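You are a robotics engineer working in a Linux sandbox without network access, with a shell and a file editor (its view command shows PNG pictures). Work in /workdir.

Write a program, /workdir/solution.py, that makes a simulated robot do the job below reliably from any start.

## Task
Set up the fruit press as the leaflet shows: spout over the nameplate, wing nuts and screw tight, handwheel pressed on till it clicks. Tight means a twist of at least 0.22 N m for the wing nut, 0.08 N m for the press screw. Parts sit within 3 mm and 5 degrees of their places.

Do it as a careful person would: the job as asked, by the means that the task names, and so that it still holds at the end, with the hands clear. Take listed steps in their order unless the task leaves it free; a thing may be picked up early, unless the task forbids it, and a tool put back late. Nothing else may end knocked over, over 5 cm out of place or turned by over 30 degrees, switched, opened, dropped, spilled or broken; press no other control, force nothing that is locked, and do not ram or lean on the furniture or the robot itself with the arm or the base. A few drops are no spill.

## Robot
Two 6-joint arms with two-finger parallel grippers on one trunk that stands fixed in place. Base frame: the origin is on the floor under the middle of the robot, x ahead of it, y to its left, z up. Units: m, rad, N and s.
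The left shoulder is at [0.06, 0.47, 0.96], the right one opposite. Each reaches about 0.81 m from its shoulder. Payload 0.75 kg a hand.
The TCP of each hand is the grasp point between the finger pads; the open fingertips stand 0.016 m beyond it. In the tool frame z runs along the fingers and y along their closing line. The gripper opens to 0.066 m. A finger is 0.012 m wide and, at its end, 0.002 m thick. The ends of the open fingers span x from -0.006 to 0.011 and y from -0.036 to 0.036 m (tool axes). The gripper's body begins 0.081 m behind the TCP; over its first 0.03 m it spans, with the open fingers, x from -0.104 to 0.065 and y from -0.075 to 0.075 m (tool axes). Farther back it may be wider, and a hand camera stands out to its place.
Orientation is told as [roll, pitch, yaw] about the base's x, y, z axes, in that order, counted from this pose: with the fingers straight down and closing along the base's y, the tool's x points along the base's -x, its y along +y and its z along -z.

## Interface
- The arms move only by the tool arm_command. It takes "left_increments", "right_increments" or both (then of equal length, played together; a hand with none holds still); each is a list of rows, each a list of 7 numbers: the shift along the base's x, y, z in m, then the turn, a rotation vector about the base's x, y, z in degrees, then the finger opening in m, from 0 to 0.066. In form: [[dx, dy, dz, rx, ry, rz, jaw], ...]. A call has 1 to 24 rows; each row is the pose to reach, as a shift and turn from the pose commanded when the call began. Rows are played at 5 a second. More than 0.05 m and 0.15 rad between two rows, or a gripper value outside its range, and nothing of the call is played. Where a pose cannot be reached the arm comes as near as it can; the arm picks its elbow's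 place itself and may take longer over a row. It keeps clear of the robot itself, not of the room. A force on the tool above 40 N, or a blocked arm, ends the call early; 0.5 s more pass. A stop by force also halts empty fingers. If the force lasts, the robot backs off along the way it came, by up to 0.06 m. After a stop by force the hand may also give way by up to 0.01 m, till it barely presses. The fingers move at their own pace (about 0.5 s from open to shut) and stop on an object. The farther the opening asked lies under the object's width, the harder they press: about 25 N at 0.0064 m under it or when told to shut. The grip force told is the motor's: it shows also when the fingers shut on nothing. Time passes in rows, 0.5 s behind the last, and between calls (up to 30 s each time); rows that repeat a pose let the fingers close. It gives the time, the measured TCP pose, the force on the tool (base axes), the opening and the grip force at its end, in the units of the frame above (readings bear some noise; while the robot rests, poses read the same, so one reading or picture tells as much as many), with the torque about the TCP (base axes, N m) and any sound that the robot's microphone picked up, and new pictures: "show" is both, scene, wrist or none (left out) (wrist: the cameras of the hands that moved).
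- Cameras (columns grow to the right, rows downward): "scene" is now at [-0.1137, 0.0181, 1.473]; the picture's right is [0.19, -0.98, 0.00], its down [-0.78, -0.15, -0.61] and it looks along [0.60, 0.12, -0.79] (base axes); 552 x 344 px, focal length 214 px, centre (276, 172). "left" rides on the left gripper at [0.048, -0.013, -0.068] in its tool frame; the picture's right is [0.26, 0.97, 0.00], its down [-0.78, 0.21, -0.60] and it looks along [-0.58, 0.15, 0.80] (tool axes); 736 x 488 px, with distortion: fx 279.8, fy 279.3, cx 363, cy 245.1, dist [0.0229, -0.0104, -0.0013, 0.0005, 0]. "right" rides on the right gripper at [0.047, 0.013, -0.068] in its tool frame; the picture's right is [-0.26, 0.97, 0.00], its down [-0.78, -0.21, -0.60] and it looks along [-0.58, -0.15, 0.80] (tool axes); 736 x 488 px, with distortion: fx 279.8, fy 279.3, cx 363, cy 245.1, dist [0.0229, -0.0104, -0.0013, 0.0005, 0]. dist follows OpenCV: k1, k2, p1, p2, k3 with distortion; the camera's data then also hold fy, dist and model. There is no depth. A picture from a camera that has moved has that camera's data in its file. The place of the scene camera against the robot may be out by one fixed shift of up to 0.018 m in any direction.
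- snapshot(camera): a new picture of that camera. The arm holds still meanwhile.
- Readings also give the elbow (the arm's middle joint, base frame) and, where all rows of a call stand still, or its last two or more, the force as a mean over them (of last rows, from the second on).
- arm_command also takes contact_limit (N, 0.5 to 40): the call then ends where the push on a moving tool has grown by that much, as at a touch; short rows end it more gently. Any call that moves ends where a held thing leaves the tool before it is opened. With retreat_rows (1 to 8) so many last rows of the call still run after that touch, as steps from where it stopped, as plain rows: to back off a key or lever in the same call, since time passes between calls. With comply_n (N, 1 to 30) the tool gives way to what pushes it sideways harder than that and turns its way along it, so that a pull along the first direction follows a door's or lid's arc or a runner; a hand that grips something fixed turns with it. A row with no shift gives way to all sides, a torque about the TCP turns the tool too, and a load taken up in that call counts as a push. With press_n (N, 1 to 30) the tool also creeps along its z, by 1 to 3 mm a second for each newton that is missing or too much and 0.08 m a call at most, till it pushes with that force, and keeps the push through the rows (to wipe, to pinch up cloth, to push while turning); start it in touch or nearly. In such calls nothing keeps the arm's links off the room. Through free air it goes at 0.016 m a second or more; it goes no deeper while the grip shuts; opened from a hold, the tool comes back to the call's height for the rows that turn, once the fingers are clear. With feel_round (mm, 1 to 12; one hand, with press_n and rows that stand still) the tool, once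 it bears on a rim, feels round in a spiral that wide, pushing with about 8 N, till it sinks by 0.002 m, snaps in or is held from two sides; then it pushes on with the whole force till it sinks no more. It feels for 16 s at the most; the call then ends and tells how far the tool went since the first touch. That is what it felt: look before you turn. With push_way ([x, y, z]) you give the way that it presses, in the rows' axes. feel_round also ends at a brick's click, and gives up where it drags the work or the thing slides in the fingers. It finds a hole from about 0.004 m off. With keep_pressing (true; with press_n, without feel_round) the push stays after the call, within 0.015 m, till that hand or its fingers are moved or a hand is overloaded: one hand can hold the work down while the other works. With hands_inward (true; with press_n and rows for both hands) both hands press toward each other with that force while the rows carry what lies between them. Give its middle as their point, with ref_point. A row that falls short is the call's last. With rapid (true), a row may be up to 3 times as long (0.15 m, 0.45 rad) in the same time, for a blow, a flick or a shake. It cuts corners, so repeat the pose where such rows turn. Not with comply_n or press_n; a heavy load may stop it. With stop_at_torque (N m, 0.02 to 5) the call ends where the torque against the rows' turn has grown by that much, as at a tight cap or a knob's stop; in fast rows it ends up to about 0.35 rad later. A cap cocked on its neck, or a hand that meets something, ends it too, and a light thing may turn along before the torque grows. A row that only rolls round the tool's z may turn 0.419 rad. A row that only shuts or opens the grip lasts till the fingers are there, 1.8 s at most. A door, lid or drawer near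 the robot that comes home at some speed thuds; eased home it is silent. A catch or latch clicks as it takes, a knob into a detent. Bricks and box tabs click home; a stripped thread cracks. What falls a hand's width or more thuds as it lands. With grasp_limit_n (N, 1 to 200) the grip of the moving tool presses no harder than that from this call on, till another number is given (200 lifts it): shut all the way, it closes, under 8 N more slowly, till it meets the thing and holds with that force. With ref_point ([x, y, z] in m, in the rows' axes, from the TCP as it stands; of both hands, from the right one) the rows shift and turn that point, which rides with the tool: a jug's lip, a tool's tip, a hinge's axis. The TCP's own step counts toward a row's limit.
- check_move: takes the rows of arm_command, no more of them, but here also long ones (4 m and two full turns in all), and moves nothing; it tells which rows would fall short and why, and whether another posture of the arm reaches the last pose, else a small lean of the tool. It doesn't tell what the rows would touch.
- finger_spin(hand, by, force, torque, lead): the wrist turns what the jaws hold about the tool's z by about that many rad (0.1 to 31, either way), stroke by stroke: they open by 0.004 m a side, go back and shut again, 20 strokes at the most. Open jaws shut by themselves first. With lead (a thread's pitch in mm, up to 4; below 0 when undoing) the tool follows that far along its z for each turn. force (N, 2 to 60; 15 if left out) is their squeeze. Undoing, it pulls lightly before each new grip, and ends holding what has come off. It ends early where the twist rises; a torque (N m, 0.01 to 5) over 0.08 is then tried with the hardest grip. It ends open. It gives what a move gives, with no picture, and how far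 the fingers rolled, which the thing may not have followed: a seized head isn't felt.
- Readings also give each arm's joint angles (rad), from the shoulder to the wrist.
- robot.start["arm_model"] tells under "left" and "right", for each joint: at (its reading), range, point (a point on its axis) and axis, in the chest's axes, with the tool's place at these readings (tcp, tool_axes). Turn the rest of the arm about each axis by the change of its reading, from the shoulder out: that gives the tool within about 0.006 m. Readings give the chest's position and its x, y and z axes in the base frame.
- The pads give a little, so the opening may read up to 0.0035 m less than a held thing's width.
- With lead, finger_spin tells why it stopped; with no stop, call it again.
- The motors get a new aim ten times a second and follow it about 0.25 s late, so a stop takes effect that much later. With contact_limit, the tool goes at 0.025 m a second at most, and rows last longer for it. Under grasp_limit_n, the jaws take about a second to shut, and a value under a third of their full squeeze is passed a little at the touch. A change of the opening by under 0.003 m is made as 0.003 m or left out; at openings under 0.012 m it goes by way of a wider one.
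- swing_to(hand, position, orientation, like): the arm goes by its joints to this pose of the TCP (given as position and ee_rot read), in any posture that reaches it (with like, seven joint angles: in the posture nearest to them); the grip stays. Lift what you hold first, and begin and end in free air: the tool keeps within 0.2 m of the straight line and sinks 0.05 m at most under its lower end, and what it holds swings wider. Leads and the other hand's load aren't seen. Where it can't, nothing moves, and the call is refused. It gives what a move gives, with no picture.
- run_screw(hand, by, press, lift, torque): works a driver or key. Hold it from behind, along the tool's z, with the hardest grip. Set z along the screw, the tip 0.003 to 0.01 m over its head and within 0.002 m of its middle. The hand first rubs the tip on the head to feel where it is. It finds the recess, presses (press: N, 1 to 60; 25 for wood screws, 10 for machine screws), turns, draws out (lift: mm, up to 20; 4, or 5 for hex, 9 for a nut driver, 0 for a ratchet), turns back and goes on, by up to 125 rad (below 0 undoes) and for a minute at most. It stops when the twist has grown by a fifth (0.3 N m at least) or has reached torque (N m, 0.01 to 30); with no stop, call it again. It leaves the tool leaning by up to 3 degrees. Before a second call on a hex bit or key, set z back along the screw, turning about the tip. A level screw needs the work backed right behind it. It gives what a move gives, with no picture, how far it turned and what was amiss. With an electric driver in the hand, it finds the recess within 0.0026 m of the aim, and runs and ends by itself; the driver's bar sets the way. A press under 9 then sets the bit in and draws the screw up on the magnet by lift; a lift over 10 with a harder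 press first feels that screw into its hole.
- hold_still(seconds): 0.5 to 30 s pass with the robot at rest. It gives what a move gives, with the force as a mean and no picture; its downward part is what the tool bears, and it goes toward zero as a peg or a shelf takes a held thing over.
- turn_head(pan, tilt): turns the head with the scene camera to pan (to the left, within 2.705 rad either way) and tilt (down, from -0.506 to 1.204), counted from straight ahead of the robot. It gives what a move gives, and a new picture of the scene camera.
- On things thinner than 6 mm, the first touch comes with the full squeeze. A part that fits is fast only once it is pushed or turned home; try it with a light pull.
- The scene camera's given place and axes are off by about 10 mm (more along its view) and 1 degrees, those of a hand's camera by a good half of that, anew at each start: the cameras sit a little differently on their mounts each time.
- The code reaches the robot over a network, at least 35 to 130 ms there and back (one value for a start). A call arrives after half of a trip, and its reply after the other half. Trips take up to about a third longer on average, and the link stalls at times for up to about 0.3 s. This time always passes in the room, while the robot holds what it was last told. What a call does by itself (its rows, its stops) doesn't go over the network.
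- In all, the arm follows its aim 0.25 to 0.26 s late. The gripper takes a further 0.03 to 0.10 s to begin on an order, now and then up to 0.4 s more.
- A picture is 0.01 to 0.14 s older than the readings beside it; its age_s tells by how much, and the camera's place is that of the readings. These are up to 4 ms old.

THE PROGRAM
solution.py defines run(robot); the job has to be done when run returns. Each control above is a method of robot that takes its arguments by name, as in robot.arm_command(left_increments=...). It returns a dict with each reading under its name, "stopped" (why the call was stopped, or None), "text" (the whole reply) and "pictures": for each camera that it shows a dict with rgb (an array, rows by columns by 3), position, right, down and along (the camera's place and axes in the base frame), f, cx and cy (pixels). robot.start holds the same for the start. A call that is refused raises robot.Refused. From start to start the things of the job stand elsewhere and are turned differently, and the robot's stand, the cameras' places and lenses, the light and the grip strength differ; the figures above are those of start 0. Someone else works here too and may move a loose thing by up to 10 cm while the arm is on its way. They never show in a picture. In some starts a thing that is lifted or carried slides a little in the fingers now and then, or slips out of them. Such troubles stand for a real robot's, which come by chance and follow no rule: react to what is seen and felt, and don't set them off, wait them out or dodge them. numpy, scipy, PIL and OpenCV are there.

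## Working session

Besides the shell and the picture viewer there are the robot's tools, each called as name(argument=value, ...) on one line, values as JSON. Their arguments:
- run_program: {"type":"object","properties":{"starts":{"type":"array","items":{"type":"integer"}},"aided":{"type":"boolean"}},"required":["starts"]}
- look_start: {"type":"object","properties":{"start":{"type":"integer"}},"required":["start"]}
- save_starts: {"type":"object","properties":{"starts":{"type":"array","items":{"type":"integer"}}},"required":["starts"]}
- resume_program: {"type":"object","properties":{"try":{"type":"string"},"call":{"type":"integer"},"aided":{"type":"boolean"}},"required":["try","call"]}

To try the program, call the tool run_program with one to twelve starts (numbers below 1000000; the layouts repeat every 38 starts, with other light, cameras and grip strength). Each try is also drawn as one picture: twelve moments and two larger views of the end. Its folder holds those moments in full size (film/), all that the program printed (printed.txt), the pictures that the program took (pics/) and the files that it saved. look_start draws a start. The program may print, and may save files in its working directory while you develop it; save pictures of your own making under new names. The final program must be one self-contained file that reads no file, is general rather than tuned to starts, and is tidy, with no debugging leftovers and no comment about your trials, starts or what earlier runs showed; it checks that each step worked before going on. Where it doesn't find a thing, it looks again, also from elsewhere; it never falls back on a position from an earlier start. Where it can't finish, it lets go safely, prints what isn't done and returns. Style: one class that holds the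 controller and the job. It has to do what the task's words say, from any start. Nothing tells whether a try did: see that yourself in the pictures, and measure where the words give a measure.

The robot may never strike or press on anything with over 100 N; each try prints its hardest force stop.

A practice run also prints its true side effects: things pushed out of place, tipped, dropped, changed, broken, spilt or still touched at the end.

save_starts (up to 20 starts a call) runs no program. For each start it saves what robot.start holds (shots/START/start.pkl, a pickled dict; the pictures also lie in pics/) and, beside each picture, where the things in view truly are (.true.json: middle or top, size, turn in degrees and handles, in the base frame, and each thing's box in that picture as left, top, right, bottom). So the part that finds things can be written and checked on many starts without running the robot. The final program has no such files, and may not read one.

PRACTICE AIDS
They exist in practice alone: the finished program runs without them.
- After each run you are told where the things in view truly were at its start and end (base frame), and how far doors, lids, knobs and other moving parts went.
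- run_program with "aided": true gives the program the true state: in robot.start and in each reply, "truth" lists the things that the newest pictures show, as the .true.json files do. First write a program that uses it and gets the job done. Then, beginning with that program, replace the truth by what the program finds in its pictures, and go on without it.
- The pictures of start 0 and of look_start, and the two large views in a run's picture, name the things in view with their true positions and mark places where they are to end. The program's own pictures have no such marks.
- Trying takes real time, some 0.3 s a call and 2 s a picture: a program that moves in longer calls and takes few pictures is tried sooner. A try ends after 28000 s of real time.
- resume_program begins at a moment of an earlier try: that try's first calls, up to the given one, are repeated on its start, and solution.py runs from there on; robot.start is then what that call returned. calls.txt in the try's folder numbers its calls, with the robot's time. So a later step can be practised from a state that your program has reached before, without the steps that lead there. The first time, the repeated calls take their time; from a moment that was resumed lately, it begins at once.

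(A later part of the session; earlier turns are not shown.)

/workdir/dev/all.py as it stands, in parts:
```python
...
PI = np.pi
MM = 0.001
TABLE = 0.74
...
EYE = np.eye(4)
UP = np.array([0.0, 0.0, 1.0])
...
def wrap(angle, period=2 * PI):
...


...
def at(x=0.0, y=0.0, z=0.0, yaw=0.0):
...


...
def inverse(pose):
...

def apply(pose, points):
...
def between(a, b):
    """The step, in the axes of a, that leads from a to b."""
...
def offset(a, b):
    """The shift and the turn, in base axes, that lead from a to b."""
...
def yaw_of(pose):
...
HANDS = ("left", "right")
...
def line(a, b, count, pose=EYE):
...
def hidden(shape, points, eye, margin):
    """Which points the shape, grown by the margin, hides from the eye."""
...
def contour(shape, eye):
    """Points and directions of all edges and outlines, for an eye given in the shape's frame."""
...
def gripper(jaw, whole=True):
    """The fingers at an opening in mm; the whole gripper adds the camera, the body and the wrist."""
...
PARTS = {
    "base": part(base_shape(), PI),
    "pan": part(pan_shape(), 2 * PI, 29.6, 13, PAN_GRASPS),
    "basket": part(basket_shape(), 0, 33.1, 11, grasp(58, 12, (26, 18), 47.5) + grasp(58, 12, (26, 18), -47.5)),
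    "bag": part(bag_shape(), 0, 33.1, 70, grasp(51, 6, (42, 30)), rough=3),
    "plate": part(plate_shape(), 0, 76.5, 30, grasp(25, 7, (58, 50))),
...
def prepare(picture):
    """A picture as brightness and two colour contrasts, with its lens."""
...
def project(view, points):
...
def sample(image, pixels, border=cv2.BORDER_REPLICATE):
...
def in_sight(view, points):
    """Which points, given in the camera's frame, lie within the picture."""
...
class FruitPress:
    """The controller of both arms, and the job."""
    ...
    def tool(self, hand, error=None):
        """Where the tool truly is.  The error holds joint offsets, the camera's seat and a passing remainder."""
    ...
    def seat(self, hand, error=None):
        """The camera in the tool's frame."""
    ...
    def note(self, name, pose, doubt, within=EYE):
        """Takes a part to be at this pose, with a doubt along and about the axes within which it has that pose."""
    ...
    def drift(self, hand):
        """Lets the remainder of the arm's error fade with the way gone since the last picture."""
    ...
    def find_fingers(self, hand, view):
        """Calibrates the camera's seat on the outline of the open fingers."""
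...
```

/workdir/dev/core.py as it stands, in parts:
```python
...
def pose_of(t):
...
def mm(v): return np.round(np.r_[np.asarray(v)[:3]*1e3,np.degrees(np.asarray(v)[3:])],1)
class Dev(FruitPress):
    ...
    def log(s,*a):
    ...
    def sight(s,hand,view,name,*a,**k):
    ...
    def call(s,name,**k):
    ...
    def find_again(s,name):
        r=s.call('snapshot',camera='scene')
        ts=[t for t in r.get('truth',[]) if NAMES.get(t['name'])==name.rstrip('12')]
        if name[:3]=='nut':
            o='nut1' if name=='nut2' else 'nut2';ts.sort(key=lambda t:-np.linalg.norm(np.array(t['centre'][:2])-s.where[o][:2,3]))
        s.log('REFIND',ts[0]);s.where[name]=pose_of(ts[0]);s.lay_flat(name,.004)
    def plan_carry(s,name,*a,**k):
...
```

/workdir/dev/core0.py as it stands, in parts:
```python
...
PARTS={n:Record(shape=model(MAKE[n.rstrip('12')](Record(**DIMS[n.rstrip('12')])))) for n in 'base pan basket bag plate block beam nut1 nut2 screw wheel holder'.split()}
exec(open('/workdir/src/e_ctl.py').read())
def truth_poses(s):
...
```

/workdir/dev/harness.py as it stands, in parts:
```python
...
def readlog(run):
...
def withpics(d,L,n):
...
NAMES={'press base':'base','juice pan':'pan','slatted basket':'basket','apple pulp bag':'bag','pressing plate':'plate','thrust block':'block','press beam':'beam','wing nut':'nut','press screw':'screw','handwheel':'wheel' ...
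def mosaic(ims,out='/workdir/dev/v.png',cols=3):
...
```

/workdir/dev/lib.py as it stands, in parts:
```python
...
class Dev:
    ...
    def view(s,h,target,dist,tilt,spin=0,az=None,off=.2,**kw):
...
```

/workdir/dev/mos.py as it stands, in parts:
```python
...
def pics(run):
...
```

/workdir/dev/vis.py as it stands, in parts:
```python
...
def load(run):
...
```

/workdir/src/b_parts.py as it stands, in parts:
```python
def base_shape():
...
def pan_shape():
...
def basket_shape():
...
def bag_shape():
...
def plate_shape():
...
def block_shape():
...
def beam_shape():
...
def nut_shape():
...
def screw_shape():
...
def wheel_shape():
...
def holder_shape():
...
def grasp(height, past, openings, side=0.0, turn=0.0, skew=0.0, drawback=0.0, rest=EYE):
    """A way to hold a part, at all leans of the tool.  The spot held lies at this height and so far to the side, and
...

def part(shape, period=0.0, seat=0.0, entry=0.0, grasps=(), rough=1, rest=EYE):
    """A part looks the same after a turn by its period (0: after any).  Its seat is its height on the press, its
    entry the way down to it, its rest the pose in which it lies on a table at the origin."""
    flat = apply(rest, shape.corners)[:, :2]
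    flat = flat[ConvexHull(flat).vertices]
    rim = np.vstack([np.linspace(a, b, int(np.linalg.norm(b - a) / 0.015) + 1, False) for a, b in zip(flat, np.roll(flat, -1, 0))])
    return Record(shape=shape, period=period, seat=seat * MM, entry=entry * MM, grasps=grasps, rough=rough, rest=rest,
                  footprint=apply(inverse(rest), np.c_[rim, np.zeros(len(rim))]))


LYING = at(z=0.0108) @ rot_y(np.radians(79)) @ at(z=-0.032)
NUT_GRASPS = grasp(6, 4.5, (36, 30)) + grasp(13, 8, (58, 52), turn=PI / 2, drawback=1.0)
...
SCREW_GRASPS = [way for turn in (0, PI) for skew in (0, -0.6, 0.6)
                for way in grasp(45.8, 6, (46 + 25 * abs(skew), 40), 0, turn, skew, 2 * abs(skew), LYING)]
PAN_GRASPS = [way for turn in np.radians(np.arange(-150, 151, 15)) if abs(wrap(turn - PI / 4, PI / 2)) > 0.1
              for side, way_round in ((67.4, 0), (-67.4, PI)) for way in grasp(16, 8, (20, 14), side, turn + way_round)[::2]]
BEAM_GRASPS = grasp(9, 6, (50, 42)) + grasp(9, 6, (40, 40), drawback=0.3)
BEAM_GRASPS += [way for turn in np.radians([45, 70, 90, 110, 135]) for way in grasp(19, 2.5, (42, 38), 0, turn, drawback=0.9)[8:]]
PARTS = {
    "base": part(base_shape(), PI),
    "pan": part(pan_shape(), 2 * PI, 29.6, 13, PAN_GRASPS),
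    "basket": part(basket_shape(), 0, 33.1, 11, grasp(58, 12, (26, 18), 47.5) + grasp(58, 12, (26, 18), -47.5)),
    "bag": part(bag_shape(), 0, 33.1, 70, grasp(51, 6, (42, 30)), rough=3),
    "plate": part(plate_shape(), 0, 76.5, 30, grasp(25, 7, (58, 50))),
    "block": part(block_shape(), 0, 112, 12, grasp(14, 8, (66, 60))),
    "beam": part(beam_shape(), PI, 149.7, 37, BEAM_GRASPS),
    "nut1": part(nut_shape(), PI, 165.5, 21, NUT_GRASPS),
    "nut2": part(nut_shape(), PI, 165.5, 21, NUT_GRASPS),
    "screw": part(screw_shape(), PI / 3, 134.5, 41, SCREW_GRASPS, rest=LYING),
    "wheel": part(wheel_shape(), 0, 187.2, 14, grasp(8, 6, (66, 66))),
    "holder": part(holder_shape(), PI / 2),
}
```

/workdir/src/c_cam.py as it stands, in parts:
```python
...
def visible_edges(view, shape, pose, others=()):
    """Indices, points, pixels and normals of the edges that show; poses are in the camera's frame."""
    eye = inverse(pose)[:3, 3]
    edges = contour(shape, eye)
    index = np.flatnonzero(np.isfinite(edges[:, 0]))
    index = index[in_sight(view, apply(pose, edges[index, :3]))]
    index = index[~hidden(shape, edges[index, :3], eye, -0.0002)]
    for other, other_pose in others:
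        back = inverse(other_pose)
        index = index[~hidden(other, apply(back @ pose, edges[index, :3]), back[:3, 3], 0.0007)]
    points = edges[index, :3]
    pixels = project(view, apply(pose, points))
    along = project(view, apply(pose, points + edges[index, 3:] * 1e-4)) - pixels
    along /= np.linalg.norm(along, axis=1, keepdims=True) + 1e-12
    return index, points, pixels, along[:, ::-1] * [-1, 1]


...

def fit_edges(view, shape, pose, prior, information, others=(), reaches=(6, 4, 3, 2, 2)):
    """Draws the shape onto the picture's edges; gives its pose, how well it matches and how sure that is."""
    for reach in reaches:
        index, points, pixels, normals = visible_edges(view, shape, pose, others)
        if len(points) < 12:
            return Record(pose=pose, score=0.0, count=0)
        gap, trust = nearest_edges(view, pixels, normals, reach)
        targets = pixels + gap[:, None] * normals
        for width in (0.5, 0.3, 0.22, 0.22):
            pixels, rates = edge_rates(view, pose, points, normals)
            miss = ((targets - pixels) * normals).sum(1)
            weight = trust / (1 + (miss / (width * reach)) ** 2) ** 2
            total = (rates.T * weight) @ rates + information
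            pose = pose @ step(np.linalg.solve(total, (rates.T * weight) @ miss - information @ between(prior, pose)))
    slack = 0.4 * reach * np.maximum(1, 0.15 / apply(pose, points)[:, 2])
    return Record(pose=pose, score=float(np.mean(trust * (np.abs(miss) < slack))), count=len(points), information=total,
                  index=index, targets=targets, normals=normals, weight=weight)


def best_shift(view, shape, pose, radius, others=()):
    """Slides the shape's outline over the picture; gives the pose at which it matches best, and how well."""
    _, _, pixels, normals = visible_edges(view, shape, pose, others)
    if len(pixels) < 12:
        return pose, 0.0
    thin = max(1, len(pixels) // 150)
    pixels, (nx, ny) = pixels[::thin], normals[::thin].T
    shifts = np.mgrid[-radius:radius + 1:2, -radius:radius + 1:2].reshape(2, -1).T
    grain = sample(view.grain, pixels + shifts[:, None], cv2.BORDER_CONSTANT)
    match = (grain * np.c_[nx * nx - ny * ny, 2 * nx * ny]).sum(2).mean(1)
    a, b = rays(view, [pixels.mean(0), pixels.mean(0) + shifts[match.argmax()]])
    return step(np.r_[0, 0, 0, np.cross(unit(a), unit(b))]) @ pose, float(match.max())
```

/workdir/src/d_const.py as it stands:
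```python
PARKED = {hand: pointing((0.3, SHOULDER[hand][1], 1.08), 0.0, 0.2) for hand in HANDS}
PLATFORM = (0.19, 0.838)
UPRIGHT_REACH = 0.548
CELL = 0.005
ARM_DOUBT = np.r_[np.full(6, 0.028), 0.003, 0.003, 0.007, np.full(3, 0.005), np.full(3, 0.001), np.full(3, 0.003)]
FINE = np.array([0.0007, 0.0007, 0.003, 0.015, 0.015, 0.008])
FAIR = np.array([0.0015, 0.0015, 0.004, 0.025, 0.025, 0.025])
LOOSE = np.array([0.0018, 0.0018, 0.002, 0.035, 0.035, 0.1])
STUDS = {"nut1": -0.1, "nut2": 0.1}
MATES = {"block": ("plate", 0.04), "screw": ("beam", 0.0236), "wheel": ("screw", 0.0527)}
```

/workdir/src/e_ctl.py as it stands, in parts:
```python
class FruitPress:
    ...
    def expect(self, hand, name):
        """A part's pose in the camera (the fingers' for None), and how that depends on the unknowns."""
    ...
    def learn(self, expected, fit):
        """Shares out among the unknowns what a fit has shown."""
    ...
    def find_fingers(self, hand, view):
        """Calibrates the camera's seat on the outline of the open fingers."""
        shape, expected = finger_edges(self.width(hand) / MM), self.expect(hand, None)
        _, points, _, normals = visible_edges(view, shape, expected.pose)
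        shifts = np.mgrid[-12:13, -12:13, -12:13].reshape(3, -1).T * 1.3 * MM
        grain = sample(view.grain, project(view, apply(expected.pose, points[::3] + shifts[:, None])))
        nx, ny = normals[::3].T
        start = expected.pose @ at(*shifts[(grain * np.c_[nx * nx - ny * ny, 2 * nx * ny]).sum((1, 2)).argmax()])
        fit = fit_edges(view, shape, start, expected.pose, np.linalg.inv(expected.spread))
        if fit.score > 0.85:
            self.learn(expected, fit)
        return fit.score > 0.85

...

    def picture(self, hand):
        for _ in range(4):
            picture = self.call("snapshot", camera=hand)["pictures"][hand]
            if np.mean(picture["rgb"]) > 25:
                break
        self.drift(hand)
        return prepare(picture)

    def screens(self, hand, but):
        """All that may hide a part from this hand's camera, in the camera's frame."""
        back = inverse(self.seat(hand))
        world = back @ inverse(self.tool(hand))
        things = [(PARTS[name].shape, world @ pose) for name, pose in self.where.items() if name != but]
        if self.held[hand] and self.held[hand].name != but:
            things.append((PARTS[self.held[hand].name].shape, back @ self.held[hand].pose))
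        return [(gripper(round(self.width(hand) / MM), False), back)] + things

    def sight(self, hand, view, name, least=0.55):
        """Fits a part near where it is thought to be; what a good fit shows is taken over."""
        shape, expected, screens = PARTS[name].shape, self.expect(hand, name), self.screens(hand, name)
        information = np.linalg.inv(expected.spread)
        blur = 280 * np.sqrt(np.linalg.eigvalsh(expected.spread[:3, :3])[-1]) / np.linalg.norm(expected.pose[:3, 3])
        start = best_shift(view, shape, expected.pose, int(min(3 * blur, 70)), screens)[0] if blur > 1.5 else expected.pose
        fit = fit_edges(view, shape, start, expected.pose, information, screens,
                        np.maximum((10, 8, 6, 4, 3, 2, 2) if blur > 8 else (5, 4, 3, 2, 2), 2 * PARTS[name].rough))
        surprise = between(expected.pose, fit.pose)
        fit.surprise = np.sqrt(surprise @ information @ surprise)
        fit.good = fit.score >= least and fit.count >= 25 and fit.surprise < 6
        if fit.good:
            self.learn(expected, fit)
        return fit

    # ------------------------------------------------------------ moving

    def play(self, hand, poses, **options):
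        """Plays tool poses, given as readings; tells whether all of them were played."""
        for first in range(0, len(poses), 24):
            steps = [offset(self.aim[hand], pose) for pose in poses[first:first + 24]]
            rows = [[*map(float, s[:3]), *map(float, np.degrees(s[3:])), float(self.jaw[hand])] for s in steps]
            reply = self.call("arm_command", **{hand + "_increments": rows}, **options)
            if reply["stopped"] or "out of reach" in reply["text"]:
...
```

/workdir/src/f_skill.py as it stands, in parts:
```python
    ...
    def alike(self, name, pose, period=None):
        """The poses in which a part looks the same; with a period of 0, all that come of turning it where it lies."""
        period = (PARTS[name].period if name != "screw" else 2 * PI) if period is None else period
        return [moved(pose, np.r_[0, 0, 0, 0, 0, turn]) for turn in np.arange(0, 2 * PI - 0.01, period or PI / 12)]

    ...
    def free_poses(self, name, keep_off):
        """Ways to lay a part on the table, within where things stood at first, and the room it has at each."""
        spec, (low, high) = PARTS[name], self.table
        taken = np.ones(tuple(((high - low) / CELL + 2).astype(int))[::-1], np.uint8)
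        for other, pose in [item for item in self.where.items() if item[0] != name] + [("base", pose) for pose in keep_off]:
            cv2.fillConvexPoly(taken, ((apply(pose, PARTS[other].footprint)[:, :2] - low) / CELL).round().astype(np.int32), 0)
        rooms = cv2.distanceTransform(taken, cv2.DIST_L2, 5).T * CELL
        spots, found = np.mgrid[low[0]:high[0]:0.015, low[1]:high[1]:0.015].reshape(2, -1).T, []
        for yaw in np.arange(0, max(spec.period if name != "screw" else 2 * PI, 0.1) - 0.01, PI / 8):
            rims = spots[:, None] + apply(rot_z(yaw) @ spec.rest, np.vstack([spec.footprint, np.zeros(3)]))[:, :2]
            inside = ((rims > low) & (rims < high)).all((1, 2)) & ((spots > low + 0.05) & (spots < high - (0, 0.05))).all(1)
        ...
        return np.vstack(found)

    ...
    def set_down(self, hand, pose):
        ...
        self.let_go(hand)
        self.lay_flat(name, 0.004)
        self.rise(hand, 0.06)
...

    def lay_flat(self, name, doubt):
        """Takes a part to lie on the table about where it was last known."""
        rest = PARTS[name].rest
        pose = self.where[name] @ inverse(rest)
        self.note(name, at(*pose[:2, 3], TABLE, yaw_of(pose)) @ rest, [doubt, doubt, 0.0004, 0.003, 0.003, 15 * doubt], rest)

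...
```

View /workdir/dev/v.png

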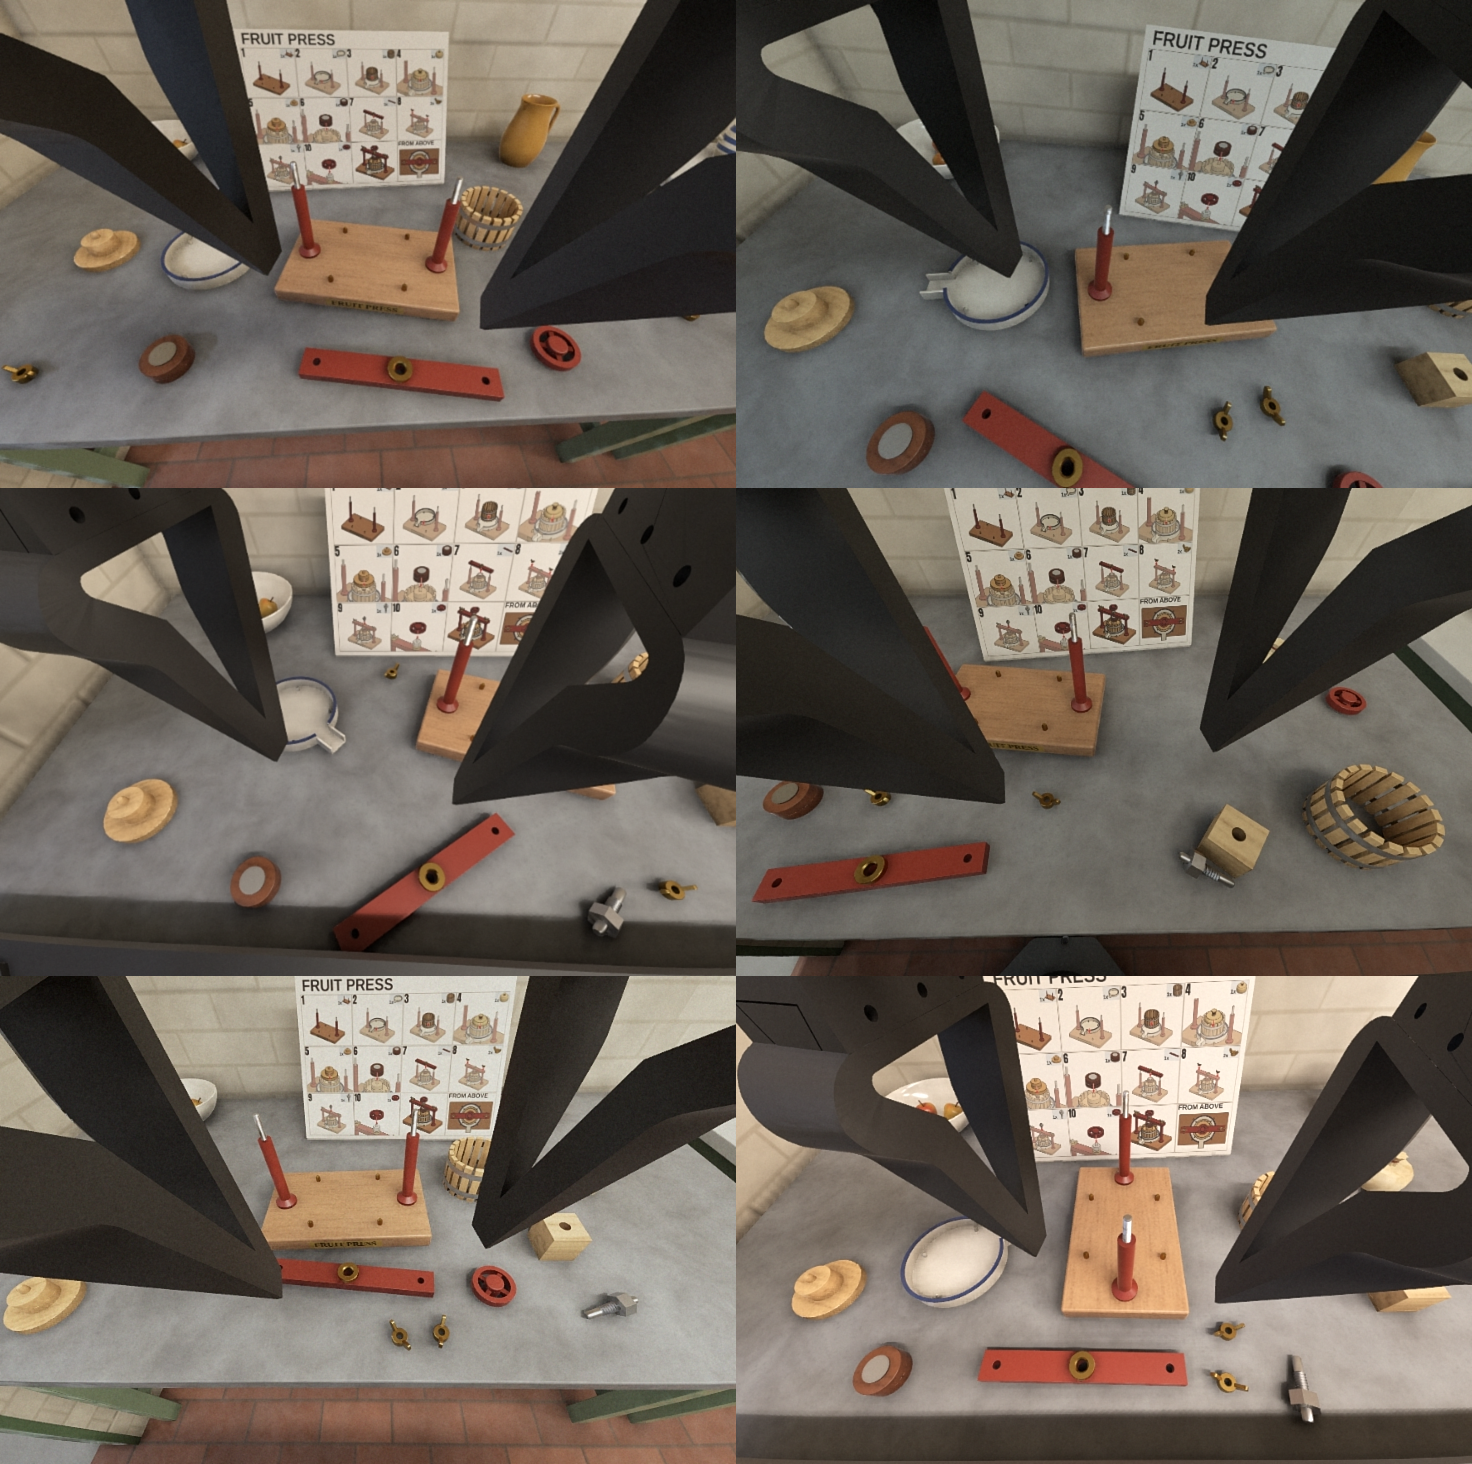

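```bash
cd /workdir; python3 - <<'E'
import sys;sys.path.insert(0,'dev')
from harness import *
import glob
d,L=readlog('034_start38')
print(L[17][2]['text'],{k:v for k,v in L[17][2]['pictures']['right'].items()})
ims=[]
for n,c,g in((0,'right',1),(17,'right',12),(45,'right',12)):
    ims.append(cv2.rotate(np.clip(cv2.imread(f'{d}/im{n:04d}_{c}.png')*float(g),0,255).astype(np.uint8),cv2.ROTATE_180))
fs=sorted(glob.glob(d+'/pics/*right.png'));print(len(fs),fs[:3]);ims.append(cv2.imread(d+'/film.png')[600:,640:])
mosaic([cv2.resize(i,None,fx=.7,fy=.7,interpolation=cv2.INTER_AREA) for i in ims],cols=2)
# all dark pictures so far
import collections
for r in sorted(glob.glob('runs/*')):
    fs=sorted(glob.glob(r+'/im*.png'))
    dk=[f.split('/im')[1][:-4] for f in fs if cv2.imread(f,cv2.IMREAD_REDUCED_GRAYSCALE_8).mean()<25]
    if dk: print(r,len(fs),dk[:12])
for f in sorted(glob.glob('shots/*/pics/*.png')):
    if cv2.imread(f,cv2.IMREAD_REDUCED_GRAYSCALE_8).mean()<25: print(f)
E
```

```text
taken {'position': array([ 0.2825, -0.1131,  1.1023]), 'right': array([0.0012, 0.9997, 0.0264]), 'down': array([ 0.7413, -0.0187,  0.671 ]), 'along': array([ 0.6713,  0.0188, -0.741 ]), 'f': 279.8, 'cx': 363.0, 'cy': 245.1, 'fy': 279.3, 'dist': array([ 0.0229, -0.0104, -0.0013,  0.0005,  0.    ]), 'model': 'radial', 'age_s': 0.024}
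25 ['/workdir/runs/034_start38/pics/000_right.png', '/workdir/runs/034_start38/pics/020_right.png', '/workdir/runs/034_start38/pics/021_right.png']
runs/034_start38 33 ['0000_right', '0017_right', '0018_right', '0019_right', '0020_right', '0022_right', '0023_right', '0024_right', '0025_right', '0027_right', '0028_right', '0029_right']
shots/38/pics/000_right.png
```

View /workdir/dev/v.png

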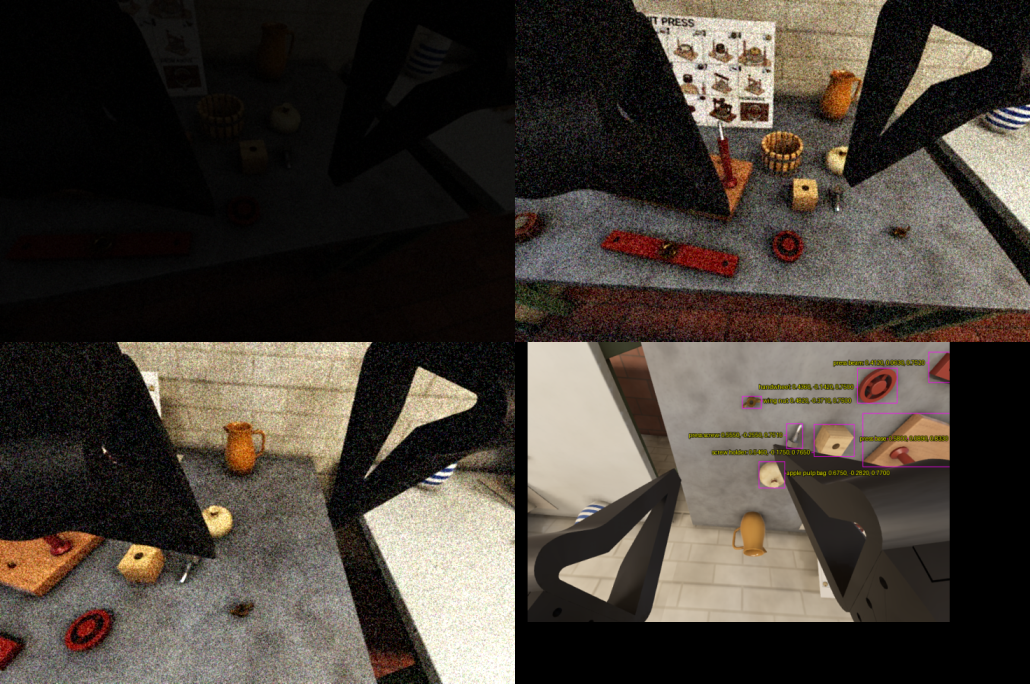

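```bash
cd /workdir; cat > dev/sv.py <<'E'
import sys; sys.path.insert(0,'/workdir/dev')
from core import *
RUNS=sorted(glob.glob('/workdir/runs/034_start*'))
def truth_of(d,L):
    T={}
    for n,k,r in L:
        for t in r.get('truth',[]):
            if t['name'] in NAMES: T[t['name'],tuple(np.round(t['centre'],2))]=t
    out={}
    for t in T.values():
        n=NAMES[t['name']];n=n if n!='nut' else 'nut2' if 'nut1' in out else 'nut1';out[n]=pose_of(t)
    return out
def views(d,L):
    "yields (hand, reading, picture); dark frames are added up"
    i=0
    while i<len(L):
        if L[i][0]=='snapshot':
            h=L[i][1]['camera'];rd=L[i-1][2];pics=[]
            while i<len(L) and L[i][0]=='snapshot': pics.append(withpics(d,L,i)['pictures'][h]);i+=1
            p=dict(pics[0])
            if len(pics)>1: m=np.mean([q['rgb'] for q in pics],0);p['rgb']=np.clip(m*90/m.mean(),0,255).astype(np.uint8)
            yield h,rd,p,i-1
        else: i+=1
if __name__=='__main__':
  stats={}
  for r in RUNS:
    d,L=readlog(r.split('/')[-1]);st=withpics(d,L,0);s=FruitPress(Record(start=st));P=truth_of(d,L)
    for n,p in P.items(): s.note(n,p,[.001,.001,.0002,.001,.001,.01])
    print(r[-2:],[s.find_fingers(h,prepare(st['pictures'][h])) for h in HANDS],end=' ')
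    for h,rd,p,i in views(d,L):
        s.reading=rd;s.drift(h);v=prepare(p);ok=0;al=0
        back=inverse(s.tool(h)@s.seat(h));G=np.mgrid[.3:.7:.01,-.5:.5:.01].reshape(2,-1).T;G=np.c_[G,np.full(len(G),TABLE)]
        G=G[in_sight(v,apply(back,G))];G=G[~hidden(gripper(66,False),apply(inverse(s.tool(h)),G),s.seat(h)[:3,3],.002)]
        white=np.median(sample(v.rgb,project(v,apply(back,G))[None])[0],0)
        for n in P:
            f=s.sight(h,v,n)
            if f.count>=25: al+=1
            if f.good and f.count>.4*len(contour(PARTS[n].shape,np.array([.3,0,.3]))):
                ok+=1;c=apply(f.pose,PARTS[n].shape.corners if n!='base' else PARTS[n].shape.corners[:8]);m=np.zeros(v.rgb.shape[:2],np.uint8);cv2.fillConvexPoly(m,cv2.convexHull(project(v,c).astype(np.int32)),1)
                px=v.rgb[m>0]/white;t=px.sum(1)+.1;F=np.c_[np.log(t/3),(px[:,0]-px[:,1])/t,(px[:,1]-px[:,2])/t]
                stats.setdefault(n.rstrip('12'),[]).append(np.r_[np.median(F,0),f.score])
        print(f'{ok}/{al}',end=' ')
    print()
  for n,v in stats.items(): print(n,len(v),*np.percentile(v,[5,50,95],axis=0).T.round(2))
E
time python3 dev/sv.py
```

```text
38 [True, False] 7/8 7/8 5/6 4/5 5/6 5/6 6/9 6/9 7/8 3/5 2/6 3/4 
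43 [True, True] 8/9 2/3 6/7 6/6 3/5 3/3 7/8 3/3 8/10 5/5 6/6 2/3 
46 [True, True] 4/5 4/4 7/8 4/4 2/3 2/3 5/6 3/4 7/8 6/6 4/5 2/3 
49 [True, True] 5/9 1/3 9/9 4/6 2/3 1/2 6/8 3/4 8/11 7/8 3/5 2/4 
53 [True, True] 5/6 4/7 4/4 2/3 4/4 4/5 9/10 8/11 6/10 5/8 9/10 8/11 
55 [True, True] 10/10 5/6 9/9 4/5 4/6 4/5 5/7 3/5 7/8 3/3 3/4 3/5 
57 [True, True] 6/6 3/3 6/7 3/3 4/5 2/3 6/9 4/4 8/9 6/6 5/6 2/3 
61 [True, True] 7/9 7/8 4/4 1/2 3/3 4/5 9/9 7/10 7/8 5/6 6/7 8/9 
63 [True, True] 4/4 3/4 6/8 4/5 3/4 2/3 6/8 4/4 9/9 6/7 4/5 3/3 
64 [True, True] 7/8 6/6 6/10 6/8 5/6 3/4 4/6 3/4 6/7 2/2 4/4 3/5 
66 [True, True] 4/6 3/4 8/10 5/7 2/3 1/2 3/6 2/3 7/10 5/5 3/4 2/2 
75 [True, False] 7/9 3/4 6/8 5/5 3/4 1/2 6/9 3/5 10/10 2/5 4/6 4/6 
base 58 [-0.17  0.09  0.18] [0.06 0.08 0.09] [0.05 0.06 0.08] [0.77 0.87 0.91]
basket 64 [-0.57 -0.22 -0.07] [0.03 0.05 0.07] [0.03 0.07 0.09] [0.73 0.83 0.9 ]
plate 50 [-0.06  0.21  0.29] [0.04 0.06 0.07] [0.06 0.09 0.1 ] [0.74 0.87 0.94]
block 54 [-0.5  -0.38 -0.27] [0.1  0.13 0.14] [0.03 0.05 0.06] [0.92 0.96 1.  ]
beam 49 [-0.46 -0.3  -0.19] [0.22 0.26 0.29] [0.01 0.03 0.04] [0.83 0.93 0.98]
nut 116 [-0.66 -0.47 -0.21] [0.05 0.07 0.09] [0.09 0.12 0.15] [0.67 0.86 0.95]
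wheel 57 [-0.77 -0.41 -0.31] [0.23 0.25 0.38] [0.01 0.03 0.04] [0.87 0.95 0.99]
pan 76 [-0.46  0.25  0.37] [-0.01  0.    0.01] [-0.03 -0.    0.01] [0.71 0.84 0.9 ]
screw 41 [-0.39 -0.15 -0.04] [-0.02 -0.    0.01] [-0.04 -0.01  0.01] [0.58 0.68 0.81]
holder 58 [-0.1   0.23  0.35] [0.02 0.04 0.05] [0.05 0.07 0.08] [0.86 0.98 1.  ]
bag 56 [0.23 0.34 0.58] [-0.    0.01  0.02] [0.03 0.05 0.08] [0.83 0.96 1.  ]
real	0m30.759s
user	0m30.465s
sys	0m0.572s
```

```bash
cd /workdir; python3 - <<'E'
p='src/b_parts.py';t=open(p).read()
t=t.replace('''def part(shape, period=0.0, seat=0.0, entry=0.0, grasps=(), rough=1, rest=EYE):
    """A part looks the same after a turn by its period (0: after any).  Its seat is its height on the press, its
    entry the way down to it, its rest the pose in which it lies on a table at the origin."""''','''def part(shape, tint, period=0.0, seat=0.0, entry=0.0, grasps=(), rough=1, rest=EYE):
    """The tint is brightness, redness and yellowness beside the table.  A part looks the same after a turn by its
    period (0: after any).  Its seat is its height on the press, its entry the way down to it, its rest the pose in
    which it lies on a table at the origin."""''')
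t=t.replace('''    return Record(shape=shape, period=period, seat=seat * MM, entry=entry * MM, grasps=grasps, rough=rough, rest=rest,
                  footprint=''','''    return Record(shape=shape, tint=np.array(tint), period=period, seat=seat * MM, entry=entry * MM, grasps=grasps,
                  rough=rough, rest=rest, radius=np.linalg.norm(flat, axis=1).max(), area=ConvexHull(flat).volume,
                  footprint=''')
i=t.index('PARTS = {')
t=t[:i]+'''PARTS = {
    "base": part(base_shape(), (0.1, 0.08, 0.06), PI),
    "pan": part(pan_shape(), (0.3, 0, 0), 2 * PI, 29.6, 13, PAN_GRASPS),
    "basket": part(basket_shape(), (-0.1, 0.05, 0.07), 0, 33.1, 11,
                   grasp(58, 12, (26, 18), 47.5) + grasp(58, 12, (26, 18), -47.5)),
    "bag": part(bag_shape(), (0.4, 0.01, 0.05), 0, 33.1, 70, grasp(51, 6, (42, 30)), rough=3),
    "plate": part(plate_shape(), (0.2, 0.06, 0.09), 0, 76.5, 30, grasp(25, 7, (58, 50))),
    "block": part(block_shape(), (-0.35, 0.14, 0.05), 0, 112, 12, grasp(14, 8, (66, 60))),
    "beam": part(beam_shape(), (-0.3, 0.26, 0.03), PI, 149.7, 37, BEAM_GRASPS),
    "holder": part(holder_shape(), (0.2, 0.04, 0.07), PI / 2),
    "wheel": part(wheel_shape(), (-0.4, 0.26, 0.03), 0, 194.5, 14, grasp(8, 6, (66, 66))),
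    "nut1": part(nut_shape(), (-0.45, 0.07, 0.13), PI, 165.5, 21, NUT_GRASPS),
    "nut2": part(nut_shape(), (-0.45, 0.07, 0.13), PI, 165.5, 21, NUT_GRASPS),
    "screw": part(screw_shape(), (-0.15, 0, 0), 2 * PI, 139.5, 36, SCREW_GRASPS, rest=LYING),
}

'''
open(p,'w').write(t)
p='src/f_skill.py';t=open(p).read()
t=t.replace('''period = (PARTS[name].period if name != "screw" else 2 * PI) if period is None else period''','''period = PARTS[name].period if period is None else period''')
t=t.replace('''max(spec.period if name != "screw" else 2 * PI, 0.1)''','''max(spec.period, 0.1)''')
open(p,'w').write(t)
p='src/e_ctl.py';t=open(p).read()
a=t.index('    def picture(self, hand):');b=t.index('    def screens(self')
t=t[:a]+'''    def picture(self, hand):
        """A picture from the hand's camera; where it is dark, the sum of several."""
        total = 0.0
        for _ in range(16):
            picture = self.call("snapshot", camera=hand)["pictures"][hand]
            total = total + np.asarray(picture["rgb"], np.float32)
            if total.mean() > 40 * (1 + (np.mean(picture["rgb"]) < 20)):
                break
        self.drift(hand)
        return prepare({**picture, "rgb": total})

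'''+t[b:]
open(p,'w').write(t)
E
cat > src/e_find.py <<'E'
    # ------------------------------------------------------------ finding things

    def tinted(self, hand, view, name):
        """Spots over the table where the picture has the tint of a part, the likeliest first."""
        spec, back = PARTS[name], inverse(self.tool(hand) @ self.seat(hand))
        spots = np.dstack([*SEARCH_GRID, np.full(SEARCH_GRID[0].shape, TABLE + 0.6 * min(spec.height, 0.05))])
        seen = apply(back, spots)
        pixels, shown = project(view, seen), in_sight(view, seen) & (np.linalg.norm(seen, axis=2) < 0.55)
        colours = sample(cv2.GaussianBlur(view.rgb.astype(np.float32), (0, 0), 1.2), pixels)
        table = colours[shown & (colours.mean(2) > 0.7 * view.rgb.mean())]
        if len(table) < 100:
            return []
        r, g, b = np.moveaxis(colours / np.median(table, 0), 2, 0)
        total = r + g + b + 0.1
        tints = np.dstack([np.log(total / 3), (r - g) / total, (g - b) / total])
        like = shown * np.exp(-0.5 * (((tints - spec.tint) / (0.4, 0.025 + 0.15 * spec.tint[1], 0.03)) ** 2).sum(2))
        if not spec.tint[1:].any():
            like *= sample(np.linalg.norm(view.grain, axis=2), pixels)
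        like = cv2.GaussianBlur(like, (0, 0), 0.45 * np.sqrt(spec.area) / SEARCH_STEP)
        peaks = (like == cv2.dilate(like, np.ones((7, 7)))) & (like > 0.04)
        spots = spots[peaks][np.argsort(-like[peaks])]
        for shape, pose in self.screens(hand, name):
            local = inverse(pose) @ back
            spots = spots[~hidden(shape, apply(local, spots), inverse(pose)[:3, 3], 0.004 * (name != "base") - 0.001)]
        return spots

    def guesses(self, hand, view, name, spots):
        """Poses on the table, near these spots, in which a part matches the picture; the best first."""
        spec, camera, found = PARTS[name], self.tool(hand) @ self.seat(hand), []
        fingers, blurred = self.screens(hand, name)[:1], Record(**vars(view))
        blurred.grain = cv2.GaussianBlur(view.grain, (0, 0), 0.6 + 10 * spec.radius)
        for spot in spots:
            slide = int((0.012 + 0.35 * spec.radius) * view.focal[0] / np.linalg.norm(spot - camera[:3, 3]))
            tried = [best_shift(blurred, spec.shape, inverse(camera) @ at(*spot[:2], TABLE, yaw) @ spec.rest, slide, fingers)
                     for yaw in np.arange(0, max(spec.period, 0.01), min(0.012 / spec.radius, 0.3))]
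            for pose, match in sorted(tried, key=lambda option: -option[1])[:2]:
                flat = camera @ pose @ inverse(spec.rest)
                ray = flat[:3, 3] - camera[:3, 3]
                found.append((match, at(*camera[:3, 3] + ray * (TABLE - camera[2, 3]) / ray[2], yaw_of(flat)) @ spec.rest))
        return [pose for match, pose in sorted(found, key=lambda option: -option[0])]

    def search(self, hand, view, name, centre=UP, radius=np.inf):
        """Looks for a part that lies anywhere on the table, or within a radius; tells whether it was found."""
        spec, fits = PARTS[name], []
        spots = [spot for spot in self.tinted(hand, view, name) if np.hypot(*(spot - centre)[:2]) < radius]
        before = dict(self.where), self.spread.copy()
        for pose in self.guesses(hand, view, name, spots[:2 if spec.radius > 0.06 else 6])[:4]:
            self.lay_flat(name, pose, 0.005)
            fits.append((self.match(hand, view, name), pose))
        self.where, self.spread = before
        self.report(hand, view, name, fits)
        fits = [(fit, pose) for fit, pose in fits if fit.share > (0.45 if name == "base" else 0.8) and fit.likeness > 0.55]
        if fits:
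            fit, pose = max(fits, key=lambda option: option[0].likeness)
            self.lay_flat(name, pose, 0.005)
            self.learn(self.expect(hand, name), fit)
        return bool(fits)

E
python3 - <<'E'
p='/workdir/src/e_ctl.py';t=open(p).read()
a=t.index('    def sight(self');b=t.index('    # ------------------------------------------------------------ moving')
t=t[:a]+'''    def match(self, hand, view, name):
        """Fits a part near where it is thought to be."""
        shape, expected, screens = PARTS[name].shape, self.expect(hand, name), self.screens(hand, name)
        information = np.linalg.inv(expected.spread)
        blur = 280 * np.sqrt(np.linalg.eigvalsh(expected.spread[:3, :3])[-1]) / np.linalg.norm(expected.pose[:3, 3])
        start = best_shift(view, shape, expected.pose, int(min(3 * blur, 70)), screens)[0] if blur > 1.5 else expected.pose
        fit = fit_edges(view, shape, start, expected.pose, information, screens,
                        np.maximum((10, 8, 6, 4, 3, 2, 2) if blur > 8 else (5, 4, 3, 2, 2), 2 * PARTS[name].rough))
        surprise = between(expected.pose, fit.pose)
        fit.surprise, fit.expected = np.sqrt(surprise @ information @ surprise), expected
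        return fit

    def sight(self, hand, view, name, least=0.55):
        """Takes over what a fit of the part shows, if it is good."""
        fit = self.match(hand, view, name)
        fit.good = fit.score >= least and fit.count >= 25 and fit.surprise < 6
        if fit.good:
            self.learn(fit.expected, fit)
        return fit

'''+t[b:]
open(p,'w').write(t)
p='/workdir/src/c_cam.py';t=open(p).read()
t=t.replace('''            return Record(pose=pose, score=0.0, count=0)''','''            return Record(pose=pose, score=0.0, count=0, share=0.0, likeness=0.0)''')
t=t.replace('''    return Record(pose=pose, score=float(np.mean(trust * (np.abs(miss) < slack))), count=len(points), information=total,
                  index=index, targets=targets, normals=normals, weight=weight)''','''    eye = inverse(pose)[:3, 3]
    edges = contour(shape, eye)[:, :3]
    whole = np.sum(~hidden(shape, edges[np.isfinite(edges[:, 0])], eye, -0.0002))
    return Record(pose=pose, information=total, score=np.mean(trust * (np.abs(miss) < slack)), count=len(points),
                  share=len(points) / whole, likeness=agreement(view, pixels[None], normals)[0])''')
t=t.replace('''def fit_edges(''','''def agreement(view, pixels, normals):
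    """How well the picture's grain runs along an outline, for each of its placings."""
    nx, ny = normals.T
    return (sample(view.grain, pixels, cv2.BORDER_CONSTANT) * np.c_[nx * nx - ny * ny, 2 * nx * ny]).sum(2).mean(1)


def fit_edges(''')
t=t.replace('''    pixels, (nx, ny) = pixels[::thin], normals[::thin].T
    shifts = np.mgrid[-radius:radius + 1:2, -radius:radius + 1:2].reshape(2, -1).T
    grain = sample(view.grain, pixels + shifts[:, None], cv2.BORDER_CONSTANT)
    match = (grain * np.c_[nx * nx - ny * ny, 2 * nx * ny]).sum(2).mean(1)
''','''    shifts = np.mgrid[-radius:radius + 1:2, -radius:radius + 1:2].reshape(2, -1).T
    match = agreement(view, pixels[::thin] + shifts[:, None], normals[::thin])
''')
open(p,'w').write(t)
p='/workdir/src/e_ctl.py';t=open(p).read()
t=t.replace('''        grain = sample(view.grain, project(view, apply(expected.pose, points[::3] + shifts[:, None])))
        nx, ny = normals[::3].T
        start = expected.pose @ at(*shifts[(grain * np.c_[nx * nx - ny * ny, 2 * nx * ny]).sum((1, 2)).argmax()])
''','''        match = agreement(view, project(view, apply(expected.pose, points[::3] + shifts[:, None])), normals[::3])
        start = expected.pose @ at(*shifts[match.argmax()])
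''')
open(p,'w').write(t)
p='/workdir/src/b_parts.py';t=open(p).read()
t=t.replace("area=ConvexHull(flat).volume,","area=ConvexHull(flat).volume,\n                  height=apply(rest, shape.corners)[:, 2].max(),")
open(p,'w').write(t)
p='/workdir/src/d_const.py';t=open(p).read()
t=t.replace("CELL = 0.005\n","CELL = 0.005\nSEARCH_STEP = 0.003\nSEARCH_GRID = np.mgrid[0.17:0.8:SEARCH_STEP, -0.75:0.75:SEARCH_STEP]\n")
open(p,'w').write(t)
p='/workdir/src/f_skill.py';t=open(p).read()
t=t.replace('''    def lay_flat(self, name, doubt):
        """Takes a part to lie on the table about where it was last known."""
        rest = PARTS[name].rest
        pose = self.where[name] @ inverse(rest)
''','''    def lay_flat(self, name, pose, doubt):
        """Takes a part to lie on the table, about in this pose."""
        rest = PARTS[name].rest
        pose = pose @ inverse(rest)
''').replace("self.lay_flat(name, 0.004)","self.lay_flat(name, self.where[name], 0.004)")
open(p,'w').write(t)
p='/workdir/dev/core.py';t=open(p).read()
t=t.replace("s.where[name]=pose_of(ts[0]);s.lay_flat(name,.004)","s.lay_flat(name,pose_of(ts[0]),.004)")
open(p,'w').write(t)
E
cat > dev/t8.py <<'E'
from sv import *
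class T(FruitPress):
    def report(s,hand,view,name,fits):
        for f,p in fits:
            if f.count==0: continue
            w=s.tool(hand)@s.seat(hand)@f.pose
            e=min(((np.linalg.norm(offset(s.P[n],w)[:2]),abs(wrap(yaw_of(w@inverse(PARTS[n].rest))-yaw_of(s.P[n]@inverse(PARTS[n].rest)),PARTS[n].period or 1e-9))) for n in s.P if n.rstrip('12')==name.rstrip('12')))
            s.rows.append((s.S,s.i,name.rstrip('12'),e[0],e[1],f.score,f.likeness,f.share,f.count))
rows=[]
for r in RUNS[int(sys.argv[1])::2]:
    d,L=readlog(r.split('/')[-1]);st=withpics(d,L,0);s=T(Record(start=st));s.P=P=truth_of(d,L);s.rows=rows;s.S=int(r[-2:]);t=time.time();cal=set();print(s.S,end=' ')
    for h,rd,p,i in views(d,L):
        s.reading=rd;s.drift(h);v=prepare(p);s.i=i
        if h not in cal and s.find_fingers(h,v): cal.add(h)
        for n in list(s.where): s.sight(h,v,n,.65)
        for n in PARTS:
            if n not in s.where and s.search(h,v,n): print(f'{n}@{i}',end=' ')
    print(round(time.time()-t),'s',cal)
    out=[]
    for n in PARTS:
        if n not in s.where: out.append(n+' MISSING');continue
        e=min((offset(P[m],s.where[n])[:3] for m in P if m.rstrip('12')==n.rstrip('12')),key=np.linalg.norm)
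        if n=='base': e0=e
        if n=='base' or np.linalg.norm(e-e0)>.008: out.append(f'{n} {mm(e)}')
    print('   ',*out)
pickle.dump(rows,open(f'/tmp/rows{sys.argv[1]}.pkl','wb'))
E
cat > dev/two.sh <<'E'
export OMP_NUM_THREADS=1 OPENBLAS_NUM_THREADS=1; cd /workdir/dev; (python3 $1 0 $2 > /tmp/o1 2>&1 & python3 $1 1 $2 >/tmp/o2 2>&1; wait); cat /tmp/o1 /tmp/o2
E
time sh dev/two.sh t8.py
```

```text
38 block@4 beam@4 wheel@4 base@6 plate@6 holder@6 pan@10 nut1@10 bag@25 14 s {'left', 'right'}
    base [-4.5 -0.9 -0. ] basket MISSING nut2 MISSING screw MISSING
46 base@4 pan@4 plate@4 nut1@4 bag@8 block@8 beam@8 nut2@8 screw@8 holder@17 wheel@21 8 s {'left', 'right'}
    base [-5.1 -3.7  0.5] basket MISSING bag [-234.   938.9   -0.1]
53 pan@4 plate@4 block@4 beam@4 nut1@4 base@6 bag@10 holder@17 wheel@17 basket@19 nut2@23 11 s {'left', 'right'}
    base [2.  0.  0.7] bag [-103.7  913.1   -0.4] screw MISSING
57 base@4 pan@4 plate@4 block@4 nut1@4 nut2@4 beam@8 bag@10 holder@21 wheel@23 11 s {'left', 'right'}
    base [-2.  -3.   0.4] basket MISSING bag [-129.2  880.5   -0.2] screw MISSING
63 base@4 pan@4 block@4 bag@8 nut1@8 holder@17 nut2@17 beam@21 wheel@21 basket@23 12 s {'left', 'right'}
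    base [-5.6 -1.5  0.4] bag [-17.3 950.1  -0. ] plate MISSING screw MISSING
66 base@4 pan@4 plate@8 block@8 beam@8 nut1@8 nut2@8 screw@8 holder@17 bag@19 wheel@21 9 s {'left', 'right'}
    base [-3.  -0.7  0.3] basket MISSING
43 base@4 pan@4 plate@4 block@4 nut1@4 nut2@4 beam@8 wheel@8 holder@17 bag@21 12 s {'left', 'right'}
    base [ 3.9 -3.4  0.4] basket MISSING screw MISSING
49 base@4 holder@4 block@6 bag@8 beam@8 nut1@8 nut2@8 pan@19 wheel@21 15 s {'left', 'right'}
    base [23.8 10.1  0.6] pan [19.2 -0.8 -0.1] basket MISSING bag [-177.9  917.7   -0. ] plate MISSING block [525.4 -11.    0. ] screw MISSING
55 base@4 pan@4 block@4 holder@4 wheel@4 nut1@6 beam@8 nut2@8 plate@12 bag@17 11 s {'left', 'right'}
    base [ 2.3 -0.2  0.2] basket MISSING screw MISSING
61 base@4 bag@4 block@4 nut1@4 nut2@4 pan@6 beam@6 wheel@6 holder@19 basket@25 11 s {'left', 'right'}
    base [-1.   0.9  0.3] bag [-237.   817.7   -2. ] plate MISSING screw MISSING
64 base@4 pan@4 holder@4 wheel@4 bag@6 block@8 plate@10 beam@10 nut1@14 nut2@17 11 s {'left', 'right'}
    base [-6.8 -2.3  0.1] basket MISSING screw MISSING
75 base@4 holder@4 nut1@4 nut2@4 block@8 beam@8 pan@10 bag@10 wheel@17 12 s {'left', 'right'}
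    base [2.1 2.  0.4] basket MISSING bag [  0.  645.9  -0.1] plate MISSING screw MISSING
real	1m11.665s
user	2m15.367s
sys	0m0.907s
```

```bash
cd /workdir; cat > dev/t9.py <<'E'
import pickle,numpy as np
import matplotlib;matplotlib.use('Agg');import matplotlib.pyplot as plt
R=pickle.load(open('/tmp/rows0.pkl','rb'))+pickle.load(open('/tmp/rows1.pkl','rb'))
names=sorted({r[2] for r in R});f,ax=plt.subplots(3,4,figsize=(13,8))
for a,n in zip(ax.flat,names):
    X=np.array([r[3:] for r in R if r[2]==n]);X=X[X[:,4]>(.45 if n=='base' else .8)];ok=(X[:,0]<.035)&(X[:,1]<.25)
    a.plot(X[ok,2],X[ok,3],'g.');a.plot(X[~ok&(X[:,0]<.035),2],X[~ok&(X[:,0]<.035),3],'y+');a.plot(X[X[:,0]>=.035,2],X[X[:,0]>=.035,3],'rx');a.set_title(n);a.set_xlim(0,1.02);a.set_ylim(-.1,1);a.grid()
plt.tight_layout();plt.savefig('/workdir/dev/v.png',dpi=90)
E
python3 dev/t9.py || echo nompl
```

```text
nomplTraceback (most recent call last):
  File "/workdir/dev/t9.py", line 2, in <module>
    import matplotlib;matplotlib.use('Agg');import matplotlib.pyplot as plt
    ^^^^^^^^^^^^^^^^^
ModuleNotFoundError: No module named 'matplotlib'
```

```bash
cd /workdir; cat > dev/t9.py <<'E'
from harness import *
R=pickle.load(open('/tmp/rows0.pkl','rb'))+pickle.load(open('/tmp/rows1.pkl','rb'))
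ims=[]
for n in sorted({r[2] for r in R}):
    X=np.array([r[3:] for r in R if r[2]==n]);X=X[X[:,4]>(.45 if n=='base' else .8)];im=np.full((260,260,3),255,np.uint8)
    for k in range(0,11,1): cv2.line(im,(5+k*25,0),(5+k*25,260),(225,)*3 if k%5 else (150,)*3);cv2.line(im,(0,255-k*25),(260,255-k*25),(225,)*3 if k%5 else (150,)*3)
    for e,y,sc,li,*_ in X: cv2.circle(im,(int(5+sc*250),int(255-li*250)),2,(0,0,255) if e>.035 else (0,170,0) if y<.25 else (255,100,0),-1)
    cv2.putText(im,n,(8,18),0,.6,(0,0,0));ims.append(im)
mosaic(ims,cols=4)
E
python3 dev/t9.py
```

```text
(no output)
```

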